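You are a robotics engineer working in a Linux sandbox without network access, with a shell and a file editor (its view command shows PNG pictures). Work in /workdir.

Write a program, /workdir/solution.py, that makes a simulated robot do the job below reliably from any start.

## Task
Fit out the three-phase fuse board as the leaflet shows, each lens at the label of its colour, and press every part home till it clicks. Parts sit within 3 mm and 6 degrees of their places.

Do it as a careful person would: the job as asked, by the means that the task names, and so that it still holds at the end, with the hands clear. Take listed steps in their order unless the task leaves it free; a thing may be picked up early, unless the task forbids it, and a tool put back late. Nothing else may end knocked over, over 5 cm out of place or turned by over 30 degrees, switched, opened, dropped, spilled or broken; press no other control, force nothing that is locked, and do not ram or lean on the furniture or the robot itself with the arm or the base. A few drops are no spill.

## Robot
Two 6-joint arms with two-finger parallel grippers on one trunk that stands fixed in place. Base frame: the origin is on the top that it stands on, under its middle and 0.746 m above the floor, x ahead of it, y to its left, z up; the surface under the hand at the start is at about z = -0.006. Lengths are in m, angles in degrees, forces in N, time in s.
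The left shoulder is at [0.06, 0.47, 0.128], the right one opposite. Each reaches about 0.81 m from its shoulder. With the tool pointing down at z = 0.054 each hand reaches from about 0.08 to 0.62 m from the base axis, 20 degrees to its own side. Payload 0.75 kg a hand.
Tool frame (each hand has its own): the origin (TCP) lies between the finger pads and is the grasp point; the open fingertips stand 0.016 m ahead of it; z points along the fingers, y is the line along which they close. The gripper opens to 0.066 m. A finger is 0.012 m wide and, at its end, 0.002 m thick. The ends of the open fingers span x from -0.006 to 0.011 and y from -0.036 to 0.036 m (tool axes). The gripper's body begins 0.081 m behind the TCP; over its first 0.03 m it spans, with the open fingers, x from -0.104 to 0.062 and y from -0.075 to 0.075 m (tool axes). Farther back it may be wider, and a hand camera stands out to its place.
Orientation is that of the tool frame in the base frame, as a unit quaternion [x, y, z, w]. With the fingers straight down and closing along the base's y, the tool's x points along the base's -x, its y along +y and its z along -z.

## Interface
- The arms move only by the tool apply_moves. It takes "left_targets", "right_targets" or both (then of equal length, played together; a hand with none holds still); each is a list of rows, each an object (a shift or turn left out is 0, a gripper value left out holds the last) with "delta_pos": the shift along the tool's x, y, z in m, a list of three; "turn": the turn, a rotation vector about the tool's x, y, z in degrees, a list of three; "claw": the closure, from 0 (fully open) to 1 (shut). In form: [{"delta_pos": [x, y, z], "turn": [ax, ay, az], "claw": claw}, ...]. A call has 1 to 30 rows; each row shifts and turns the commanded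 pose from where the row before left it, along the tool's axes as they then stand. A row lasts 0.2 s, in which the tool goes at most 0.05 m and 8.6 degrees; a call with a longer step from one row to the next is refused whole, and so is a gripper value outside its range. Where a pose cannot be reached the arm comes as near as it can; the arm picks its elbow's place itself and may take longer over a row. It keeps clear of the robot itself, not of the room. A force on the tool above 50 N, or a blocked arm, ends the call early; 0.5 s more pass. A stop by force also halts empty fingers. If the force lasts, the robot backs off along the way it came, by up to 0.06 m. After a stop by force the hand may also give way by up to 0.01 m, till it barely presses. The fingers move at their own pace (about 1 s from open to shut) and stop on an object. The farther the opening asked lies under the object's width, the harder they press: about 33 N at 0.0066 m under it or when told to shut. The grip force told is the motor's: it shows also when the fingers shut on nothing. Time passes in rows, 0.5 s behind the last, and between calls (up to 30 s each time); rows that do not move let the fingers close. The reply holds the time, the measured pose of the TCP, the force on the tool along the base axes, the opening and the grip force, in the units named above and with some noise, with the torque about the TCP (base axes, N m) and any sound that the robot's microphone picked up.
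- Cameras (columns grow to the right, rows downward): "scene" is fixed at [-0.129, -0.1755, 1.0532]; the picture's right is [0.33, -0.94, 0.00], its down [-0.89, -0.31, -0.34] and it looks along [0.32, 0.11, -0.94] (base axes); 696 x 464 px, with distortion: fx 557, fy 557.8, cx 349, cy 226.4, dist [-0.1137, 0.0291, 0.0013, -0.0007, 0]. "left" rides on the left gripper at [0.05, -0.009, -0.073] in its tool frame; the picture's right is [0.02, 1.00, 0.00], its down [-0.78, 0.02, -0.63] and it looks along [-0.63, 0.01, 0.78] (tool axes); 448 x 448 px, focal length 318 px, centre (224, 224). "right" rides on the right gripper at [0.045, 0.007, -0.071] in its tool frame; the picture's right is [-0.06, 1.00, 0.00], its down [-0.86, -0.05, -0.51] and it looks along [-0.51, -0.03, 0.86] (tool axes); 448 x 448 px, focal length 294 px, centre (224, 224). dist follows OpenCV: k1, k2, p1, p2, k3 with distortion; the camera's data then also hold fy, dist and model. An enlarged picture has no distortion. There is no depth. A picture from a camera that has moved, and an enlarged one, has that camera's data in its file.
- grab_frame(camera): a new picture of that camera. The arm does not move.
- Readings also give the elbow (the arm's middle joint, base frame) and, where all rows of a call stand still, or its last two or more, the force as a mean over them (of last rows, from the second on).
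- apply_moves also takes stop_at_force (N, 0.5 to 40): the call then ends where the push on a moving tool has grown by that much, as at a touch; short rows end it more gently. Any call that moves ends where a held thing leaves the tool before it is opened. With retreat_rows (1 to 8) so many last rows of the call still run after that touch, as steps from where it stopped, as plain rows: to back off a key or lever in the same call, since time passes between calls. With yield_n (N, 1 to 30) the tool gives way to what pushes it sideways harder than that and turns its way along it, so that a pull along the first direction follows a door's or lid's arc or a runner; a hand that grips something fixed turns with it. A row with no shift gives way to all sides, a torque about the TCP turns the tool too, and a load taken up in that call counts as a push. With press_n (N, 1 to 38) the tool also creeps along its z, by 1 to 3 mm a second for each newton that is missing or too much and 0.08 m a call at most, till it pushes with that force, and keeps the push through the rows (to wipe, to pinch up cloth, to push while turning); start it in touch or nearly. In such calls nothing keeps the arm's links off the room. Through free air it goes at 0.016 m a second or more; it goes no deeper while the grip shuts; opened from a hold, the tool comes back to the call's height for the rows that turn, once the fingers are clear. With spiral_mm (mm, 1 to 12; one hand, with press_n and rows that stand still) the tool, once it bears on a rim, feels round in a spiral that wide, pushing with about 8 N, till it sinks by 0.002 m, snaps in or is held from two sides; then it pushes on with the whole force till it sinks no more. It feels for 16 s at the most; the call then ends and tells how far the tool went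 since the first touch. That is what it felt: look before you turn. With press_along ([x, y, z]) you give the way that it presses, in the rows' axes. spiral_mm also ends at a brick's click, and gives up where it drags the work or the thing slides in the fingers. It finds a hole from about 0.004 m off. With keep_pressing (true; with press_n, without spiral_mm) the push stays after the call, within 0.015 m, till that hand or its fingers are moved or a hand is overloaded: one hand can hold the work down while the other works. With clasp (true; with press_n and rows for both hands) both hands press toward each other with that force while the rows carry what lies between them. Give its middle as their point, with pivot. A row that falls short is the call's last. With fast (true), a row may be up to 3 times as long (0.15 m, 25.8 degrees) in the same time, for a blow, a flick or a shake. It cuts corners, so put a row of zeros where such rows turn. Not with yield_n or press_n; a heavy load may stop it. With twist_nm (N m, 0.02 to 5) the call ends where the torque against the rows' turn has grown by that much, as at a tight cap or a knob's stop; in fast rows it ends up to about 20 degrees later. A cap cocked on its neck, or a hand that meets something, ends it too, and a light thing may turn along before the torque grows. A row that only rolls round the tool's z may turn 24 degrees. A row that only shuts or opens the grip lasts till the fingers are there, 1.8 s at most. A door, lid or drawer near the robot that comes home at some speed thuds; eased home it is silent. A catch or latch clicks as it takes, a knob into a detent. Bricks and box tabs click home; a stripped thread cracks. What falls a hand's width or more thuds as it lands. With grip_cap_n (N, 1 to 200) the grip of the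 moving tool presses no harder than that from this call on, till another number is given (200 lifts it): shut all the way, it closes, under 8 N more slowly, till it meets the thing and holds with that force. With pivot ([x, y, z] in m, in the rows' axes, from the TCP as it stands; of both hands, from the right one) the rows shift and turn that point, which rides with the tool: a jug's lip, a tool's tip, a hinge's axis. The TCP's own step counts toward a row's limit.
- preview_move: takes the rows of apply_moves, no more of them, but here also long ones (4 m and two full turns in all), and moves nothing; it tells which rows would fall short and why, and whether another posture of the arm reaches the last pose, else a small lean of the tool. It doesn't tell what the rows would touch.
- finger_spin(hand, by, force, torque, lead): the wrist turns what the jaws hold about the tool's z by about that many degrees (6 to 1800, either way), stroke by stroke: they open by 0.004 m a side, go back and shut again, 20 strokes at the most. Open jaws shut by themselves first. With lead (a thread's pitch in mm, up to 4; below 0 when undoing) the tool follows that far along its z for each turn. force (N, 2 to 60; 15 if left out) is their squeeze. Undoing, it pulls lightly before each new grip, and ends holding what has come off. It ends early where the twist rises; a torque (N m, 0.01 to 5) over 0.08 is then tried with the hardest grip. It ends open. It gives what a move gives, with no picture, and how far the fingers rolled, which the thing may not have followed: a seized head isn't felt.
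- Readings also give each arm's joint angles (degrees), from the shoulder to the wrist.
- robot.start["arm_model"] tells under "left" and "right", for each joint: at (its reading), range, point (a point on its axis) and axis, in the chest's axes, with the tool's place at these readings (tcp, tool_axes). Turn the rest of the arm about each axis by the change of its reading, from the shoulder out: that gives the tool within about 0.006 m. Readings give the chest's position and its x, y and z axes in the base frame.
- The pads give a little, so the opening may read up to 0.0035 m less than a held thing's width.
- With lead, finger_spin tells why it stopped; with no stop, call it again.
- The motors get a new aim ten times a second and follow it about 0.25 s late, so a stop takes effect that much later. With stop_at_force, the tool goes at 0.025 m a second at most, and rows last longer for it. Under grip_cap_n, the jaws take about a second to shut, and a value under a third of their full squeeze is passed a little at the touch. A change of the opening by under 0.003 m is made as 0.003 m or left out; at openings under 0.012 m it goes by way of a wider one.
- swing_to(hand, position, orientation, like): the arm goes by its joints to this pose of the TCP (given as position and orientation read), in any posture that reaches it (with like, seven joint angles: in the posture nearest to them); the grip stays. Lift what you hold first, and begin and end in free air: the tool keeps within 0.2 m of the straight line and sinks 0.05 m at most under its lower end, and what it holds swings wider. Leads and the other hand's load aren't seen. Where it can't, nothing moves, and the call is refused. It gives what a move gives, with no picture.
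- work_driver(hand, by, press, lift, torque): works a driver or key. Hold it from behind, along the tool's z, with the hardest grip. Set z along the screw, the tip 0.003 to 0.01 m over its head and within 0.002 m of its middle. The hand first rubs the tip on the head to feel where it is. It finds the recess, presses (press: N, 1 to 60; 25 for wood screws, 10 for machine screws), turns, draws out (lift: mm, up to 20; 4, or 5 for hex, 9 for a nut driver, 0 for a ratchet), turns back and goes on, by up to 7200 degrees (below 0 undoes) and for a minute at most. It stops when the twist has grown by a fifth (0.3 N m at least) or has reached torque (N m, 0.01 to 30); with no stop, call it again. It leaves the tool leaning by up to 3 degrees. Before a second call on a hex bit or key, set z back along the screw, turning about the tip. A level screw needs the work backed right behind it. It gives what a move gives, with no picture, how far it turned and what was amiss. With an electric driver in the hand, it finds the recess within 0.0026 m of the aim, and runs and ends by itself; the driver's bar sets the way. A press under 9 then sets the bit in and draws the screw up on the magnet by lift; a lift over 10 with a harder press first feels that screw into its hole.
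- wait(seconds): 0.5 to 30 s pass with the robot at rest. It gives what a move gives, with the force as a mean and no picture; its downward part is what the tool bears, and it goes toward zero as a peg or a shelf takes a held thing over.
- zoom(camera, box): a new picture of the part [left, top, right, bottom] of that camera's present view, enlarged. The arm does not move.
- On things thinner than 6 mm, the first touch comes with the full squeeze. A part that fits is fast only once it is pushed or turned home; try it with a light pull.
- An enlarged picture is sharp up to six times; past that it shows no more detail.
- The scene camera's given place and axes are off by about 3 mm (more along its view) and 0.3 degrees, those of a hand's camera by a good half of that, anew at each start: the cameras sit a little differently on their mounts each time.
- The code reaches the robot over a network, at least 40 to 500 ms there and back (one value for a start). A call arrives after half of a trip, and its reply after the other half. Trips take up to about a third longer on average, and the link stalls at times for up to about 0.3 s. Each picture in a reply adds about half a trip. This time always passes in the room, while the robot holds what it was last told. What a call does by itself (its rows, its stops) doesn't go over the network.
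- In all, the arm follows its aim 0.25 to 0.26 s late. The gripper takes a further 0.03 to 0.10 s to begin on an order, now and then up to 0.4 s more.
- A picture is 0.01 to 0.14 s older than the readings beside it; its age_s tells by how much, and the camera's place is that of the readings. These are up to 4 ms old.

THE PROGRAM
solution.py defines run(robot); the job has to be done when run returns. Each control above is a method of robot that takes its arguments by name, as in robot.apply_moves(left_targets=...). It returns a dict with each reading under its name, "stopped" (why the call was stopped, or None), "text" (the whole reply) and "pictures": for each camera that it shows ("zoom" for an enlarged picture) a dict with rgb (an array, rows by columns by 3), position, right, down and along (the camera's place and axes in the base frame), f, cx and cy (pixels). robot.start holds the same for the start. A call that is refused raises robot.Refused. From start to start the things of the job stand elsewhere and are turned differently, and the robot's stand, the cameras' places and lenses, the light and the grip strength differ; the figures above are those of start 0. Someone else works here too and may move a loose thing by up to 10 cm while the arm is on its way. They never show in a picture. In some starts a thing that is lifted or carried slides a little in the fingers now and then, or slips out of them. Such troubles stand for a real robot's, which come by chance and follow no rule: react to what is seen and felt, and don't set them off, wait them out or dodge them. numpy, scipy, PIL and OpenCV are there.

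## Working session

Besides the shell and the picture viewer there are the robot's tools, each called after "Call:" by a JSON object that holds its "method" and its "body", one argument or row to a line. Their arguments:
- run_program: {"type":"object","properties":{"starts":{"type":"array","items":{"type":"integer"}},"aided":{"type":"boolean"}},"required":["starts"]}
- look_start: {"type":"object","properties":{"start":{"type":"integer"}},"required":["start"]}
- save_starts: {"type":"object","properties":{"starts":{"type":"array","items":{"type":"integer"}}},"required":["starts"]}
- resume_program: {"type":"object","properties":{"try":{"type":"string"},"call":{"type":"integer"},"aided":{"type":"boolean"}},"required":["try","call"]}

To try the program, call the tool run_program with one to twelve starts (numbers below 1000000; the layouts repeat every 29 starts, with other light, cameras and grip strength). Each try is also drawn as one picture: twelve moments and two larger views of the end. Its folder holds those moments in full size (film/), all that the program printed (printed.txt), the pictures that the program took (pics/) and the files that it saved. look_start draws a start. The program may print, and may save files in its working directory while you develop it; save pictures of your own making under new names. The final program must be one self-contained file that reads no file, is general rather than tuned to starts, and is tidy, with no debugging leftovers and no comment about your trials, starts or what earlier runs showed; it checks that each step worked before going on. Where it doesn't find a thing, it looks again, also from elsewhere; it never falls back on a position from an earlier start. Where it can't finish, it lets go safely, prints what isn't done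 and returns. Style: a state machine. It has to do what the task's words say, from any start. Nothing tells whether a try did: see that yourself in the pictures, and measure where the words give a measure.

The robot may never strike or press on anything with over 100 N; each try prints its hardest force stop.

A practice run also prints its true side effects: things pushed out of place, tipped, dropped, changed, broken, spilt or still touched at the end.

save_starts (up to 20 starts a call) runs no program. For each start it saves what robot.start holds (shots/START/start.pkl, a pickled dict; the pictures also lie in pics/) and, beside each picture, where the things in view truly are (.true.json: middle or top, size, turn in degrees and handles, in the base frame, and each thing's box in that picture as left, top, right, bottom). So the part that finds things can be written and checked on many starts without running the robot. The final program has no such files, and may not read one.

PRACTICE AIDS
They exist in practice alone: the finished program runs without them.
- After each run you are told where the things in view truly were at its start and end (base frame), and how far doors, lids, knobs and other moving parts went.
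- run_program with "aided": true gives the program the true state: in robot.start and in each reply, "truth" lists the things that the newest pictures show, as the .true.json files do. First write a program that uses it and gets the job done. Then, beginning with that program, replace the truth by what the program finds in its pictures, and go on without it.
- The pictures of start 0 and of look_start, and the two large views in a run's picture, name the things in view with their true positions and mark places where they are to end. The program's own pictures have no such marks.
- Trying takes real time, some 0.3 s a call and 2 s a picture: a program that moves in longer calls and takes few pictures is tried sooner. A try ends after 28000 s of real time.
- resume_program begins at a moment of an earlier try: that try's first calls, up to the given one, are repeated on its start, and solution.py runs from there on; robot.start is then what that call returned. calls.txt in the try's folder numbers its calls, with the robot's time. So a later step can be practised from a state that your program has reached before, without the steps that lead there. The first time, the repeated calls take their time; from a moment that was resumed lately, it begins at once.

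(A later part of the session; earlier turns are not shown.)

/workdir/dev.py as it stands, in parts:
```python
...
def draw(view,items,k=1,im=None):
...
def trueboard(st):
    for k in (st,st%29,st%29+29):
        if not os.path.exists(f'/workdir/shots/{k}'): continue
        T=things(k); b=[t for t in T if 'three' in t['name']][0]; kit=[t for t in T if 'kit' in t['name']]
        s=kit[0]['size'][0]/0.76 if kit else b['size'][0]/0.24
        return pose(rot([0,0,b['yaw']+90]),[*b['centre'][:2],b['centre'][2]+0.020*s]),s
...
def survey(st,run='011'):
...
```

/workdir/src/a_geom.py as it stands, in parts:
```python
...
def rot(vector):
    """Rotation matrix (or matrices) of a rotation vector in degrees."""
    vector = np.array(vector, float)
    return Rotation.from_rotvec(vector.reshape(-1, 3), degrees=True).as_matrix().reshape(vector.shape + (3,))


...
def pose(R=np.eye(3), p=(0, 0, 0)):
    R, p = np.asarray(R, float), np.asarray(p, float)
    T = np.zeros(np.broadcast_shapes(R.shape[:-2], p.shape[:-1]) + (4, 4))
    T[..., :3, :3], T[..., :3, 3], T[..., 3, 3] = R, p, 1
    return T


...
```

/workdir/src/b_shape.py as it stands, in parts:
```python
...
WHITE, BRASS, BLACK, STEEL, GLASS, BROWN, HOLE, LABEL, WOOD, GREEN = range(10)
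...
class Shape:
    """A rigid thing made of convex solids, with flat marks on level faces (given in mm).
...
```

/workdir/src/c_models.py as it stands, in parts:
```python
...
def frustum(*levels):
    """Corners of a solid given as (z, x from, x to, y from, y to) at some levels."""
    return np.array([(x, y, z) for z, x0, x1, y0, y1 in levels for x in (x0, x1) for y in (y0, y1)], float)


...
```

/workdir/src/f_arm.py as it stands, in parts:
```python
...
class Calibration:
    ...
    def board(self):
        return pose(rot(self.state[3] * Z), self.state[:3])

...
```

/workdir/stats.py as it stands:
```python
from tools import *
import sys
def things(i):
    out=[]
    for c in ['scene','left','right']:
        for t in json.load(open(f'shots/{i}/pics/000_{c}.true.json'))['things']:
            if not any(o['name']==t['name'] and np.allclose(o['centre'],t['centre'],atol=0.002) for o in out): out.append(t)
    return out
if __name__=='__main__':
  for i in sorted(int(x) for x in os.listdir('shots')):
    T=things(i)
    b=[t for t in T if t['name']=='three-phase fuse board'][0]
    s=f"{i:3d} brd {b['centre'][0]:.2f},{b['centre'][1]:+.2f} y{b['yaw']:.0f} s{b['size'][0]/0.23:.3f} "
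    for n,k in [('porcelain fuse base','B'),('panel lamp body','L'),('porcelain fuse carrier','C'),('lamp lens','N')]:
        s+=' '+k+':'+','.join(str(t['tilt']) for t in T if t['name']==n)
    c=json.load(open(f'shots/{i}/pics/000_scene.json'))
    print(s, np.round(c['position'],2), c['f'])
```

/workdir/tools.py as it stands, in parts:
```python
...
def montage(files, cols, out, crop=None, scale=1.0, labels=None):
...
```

View /workdir/tmp/m.png

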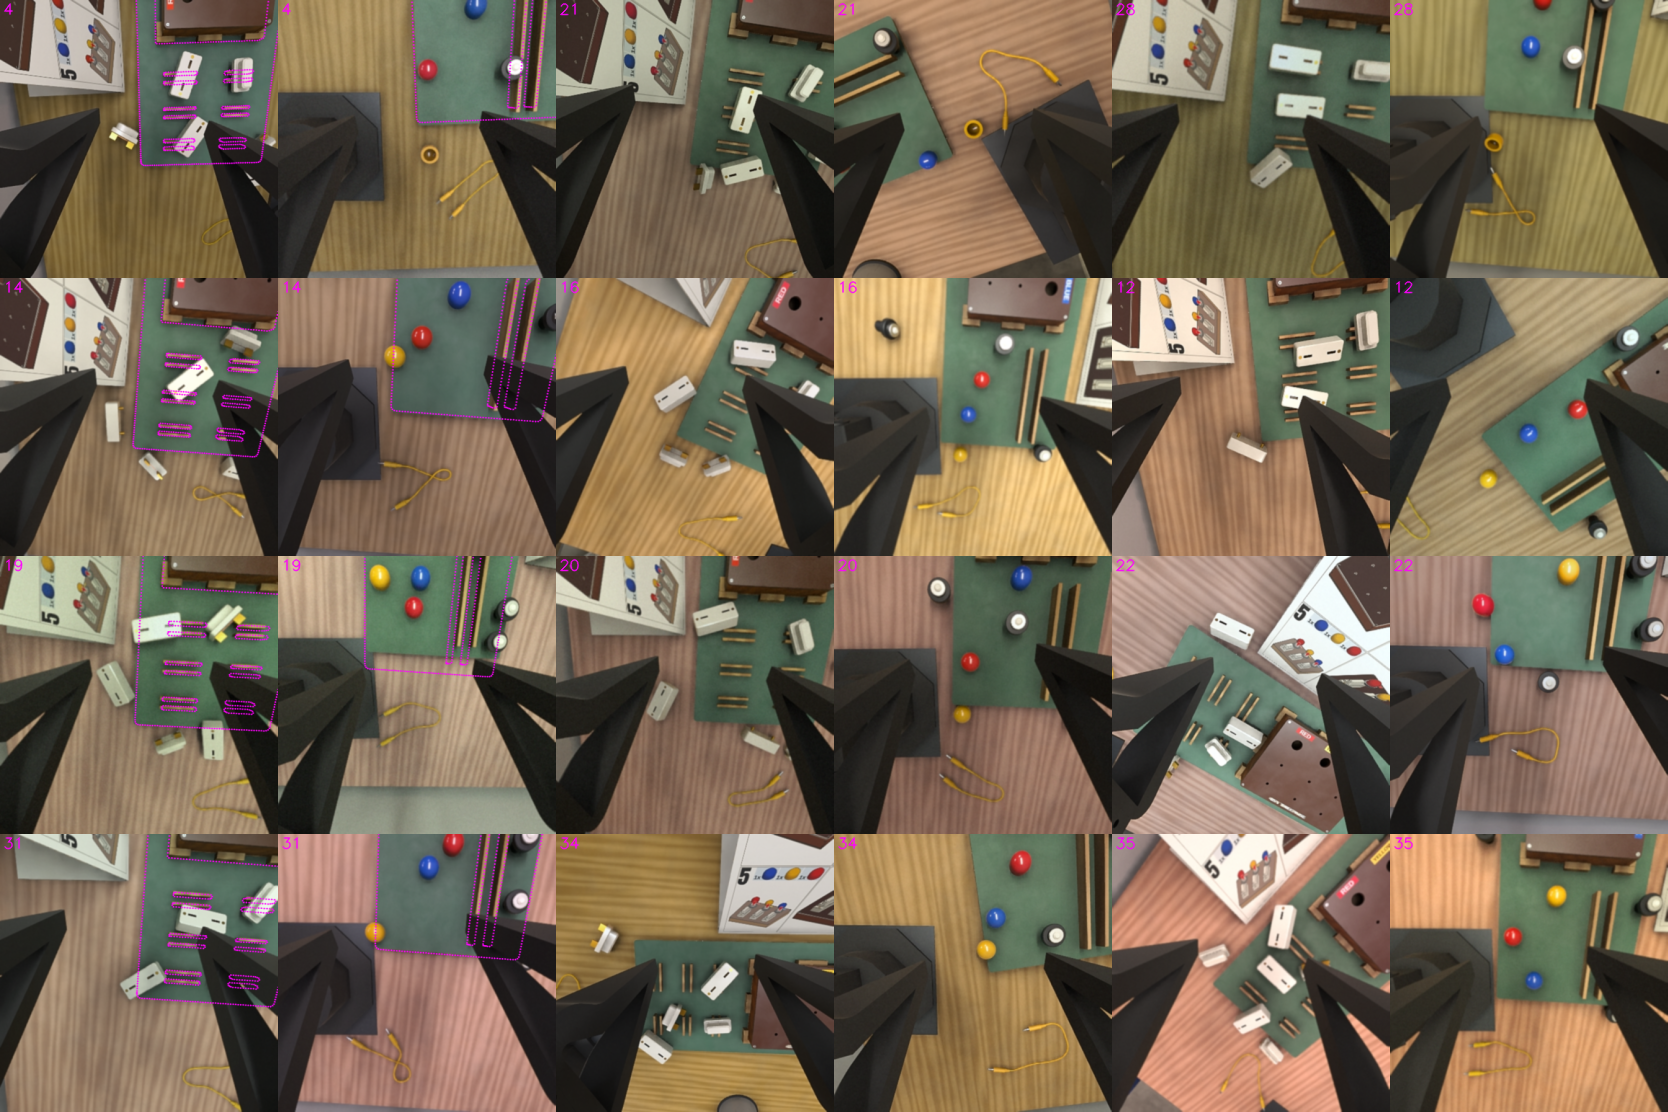

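```bash
cd /workdir && python3 -c "
from dev import *
ims=[];L=[]
for st in (4,21,28,14,19):
    cal,V,tr=survey(st)
    for v in V:
        if v.tag=='zoom': ims.append(cv2.resize(draw(v,[]),(150,150),interpolation=cv2.INTER_AREA)); L.append(st); sz=v.size
print(sz,len(ims)); montage(ims,11,'tmp/m.png',labels=L)
"
```

```text
[448 448] 75
```

View /workdir/tmp/m.png

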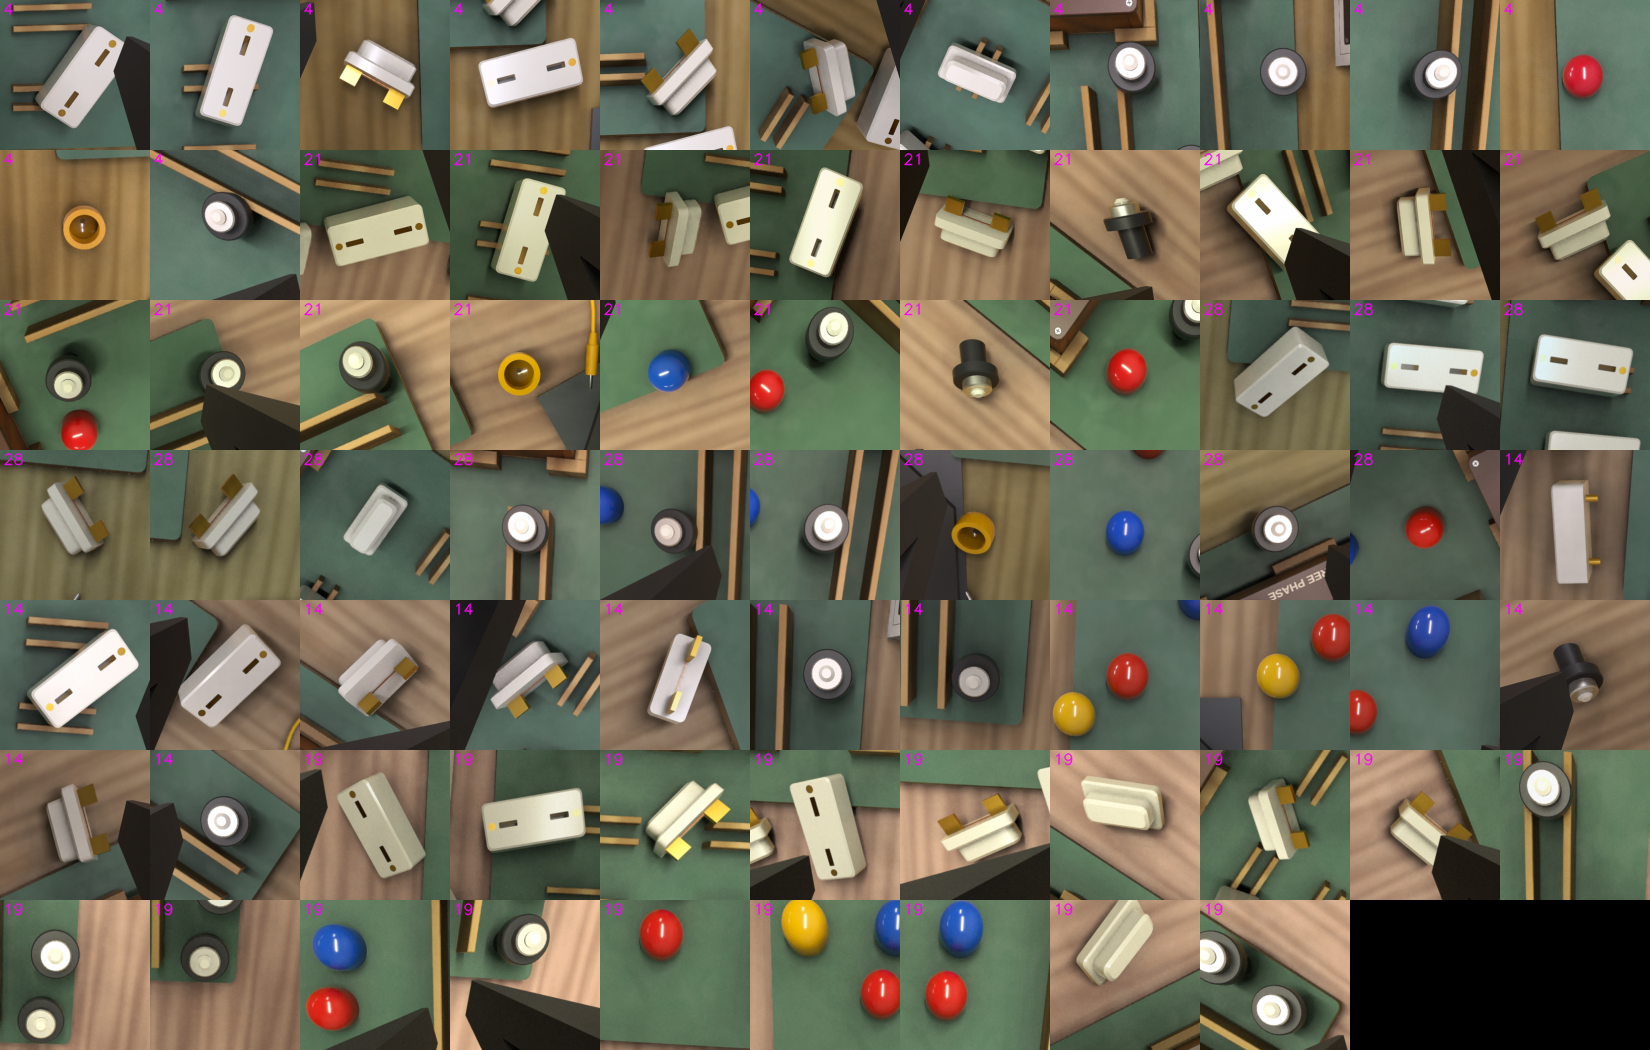

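```bash
cd /workdir && python3 -c "
from dev import *
ims=[];L=[]
for st,k in ((4,0),(31,0),(34,0),(19,0),(4,4),(16,4),(12,4),(22,4)):
    cal,V,tr=survey(st); S=[v for v in V if v.tag=='survey']; v=S[k]
    t=[t for t in tr if 'leaf' in t['name']][0]; w,d,h=np.array(t['size'])*1000
    B,s=trueboard(st)
    sh=Shape([(frustum((0,-d/2,d/2,-w/2,w/2),(h,d/2-1,d/2,-w/2,w/2)),WHITE)],spacing=8)
    ims.append(draw(v,[(sh,pose(rot([0,0,t['yaw']+90]),np.array([*t['centre'][:2],t['foot_top_z'][0]])+cal.board[:3,3]-B[:3,3]))])); L.append(st)
for st in (4,21,28,14):
    cal,V,tr=survey(st); ims.append(draw(V[0],[])); L.append(st)
montage(ims,4,'tmp/m.png',scale=0.8,labels=L)
"
```

```text
(no output)
```

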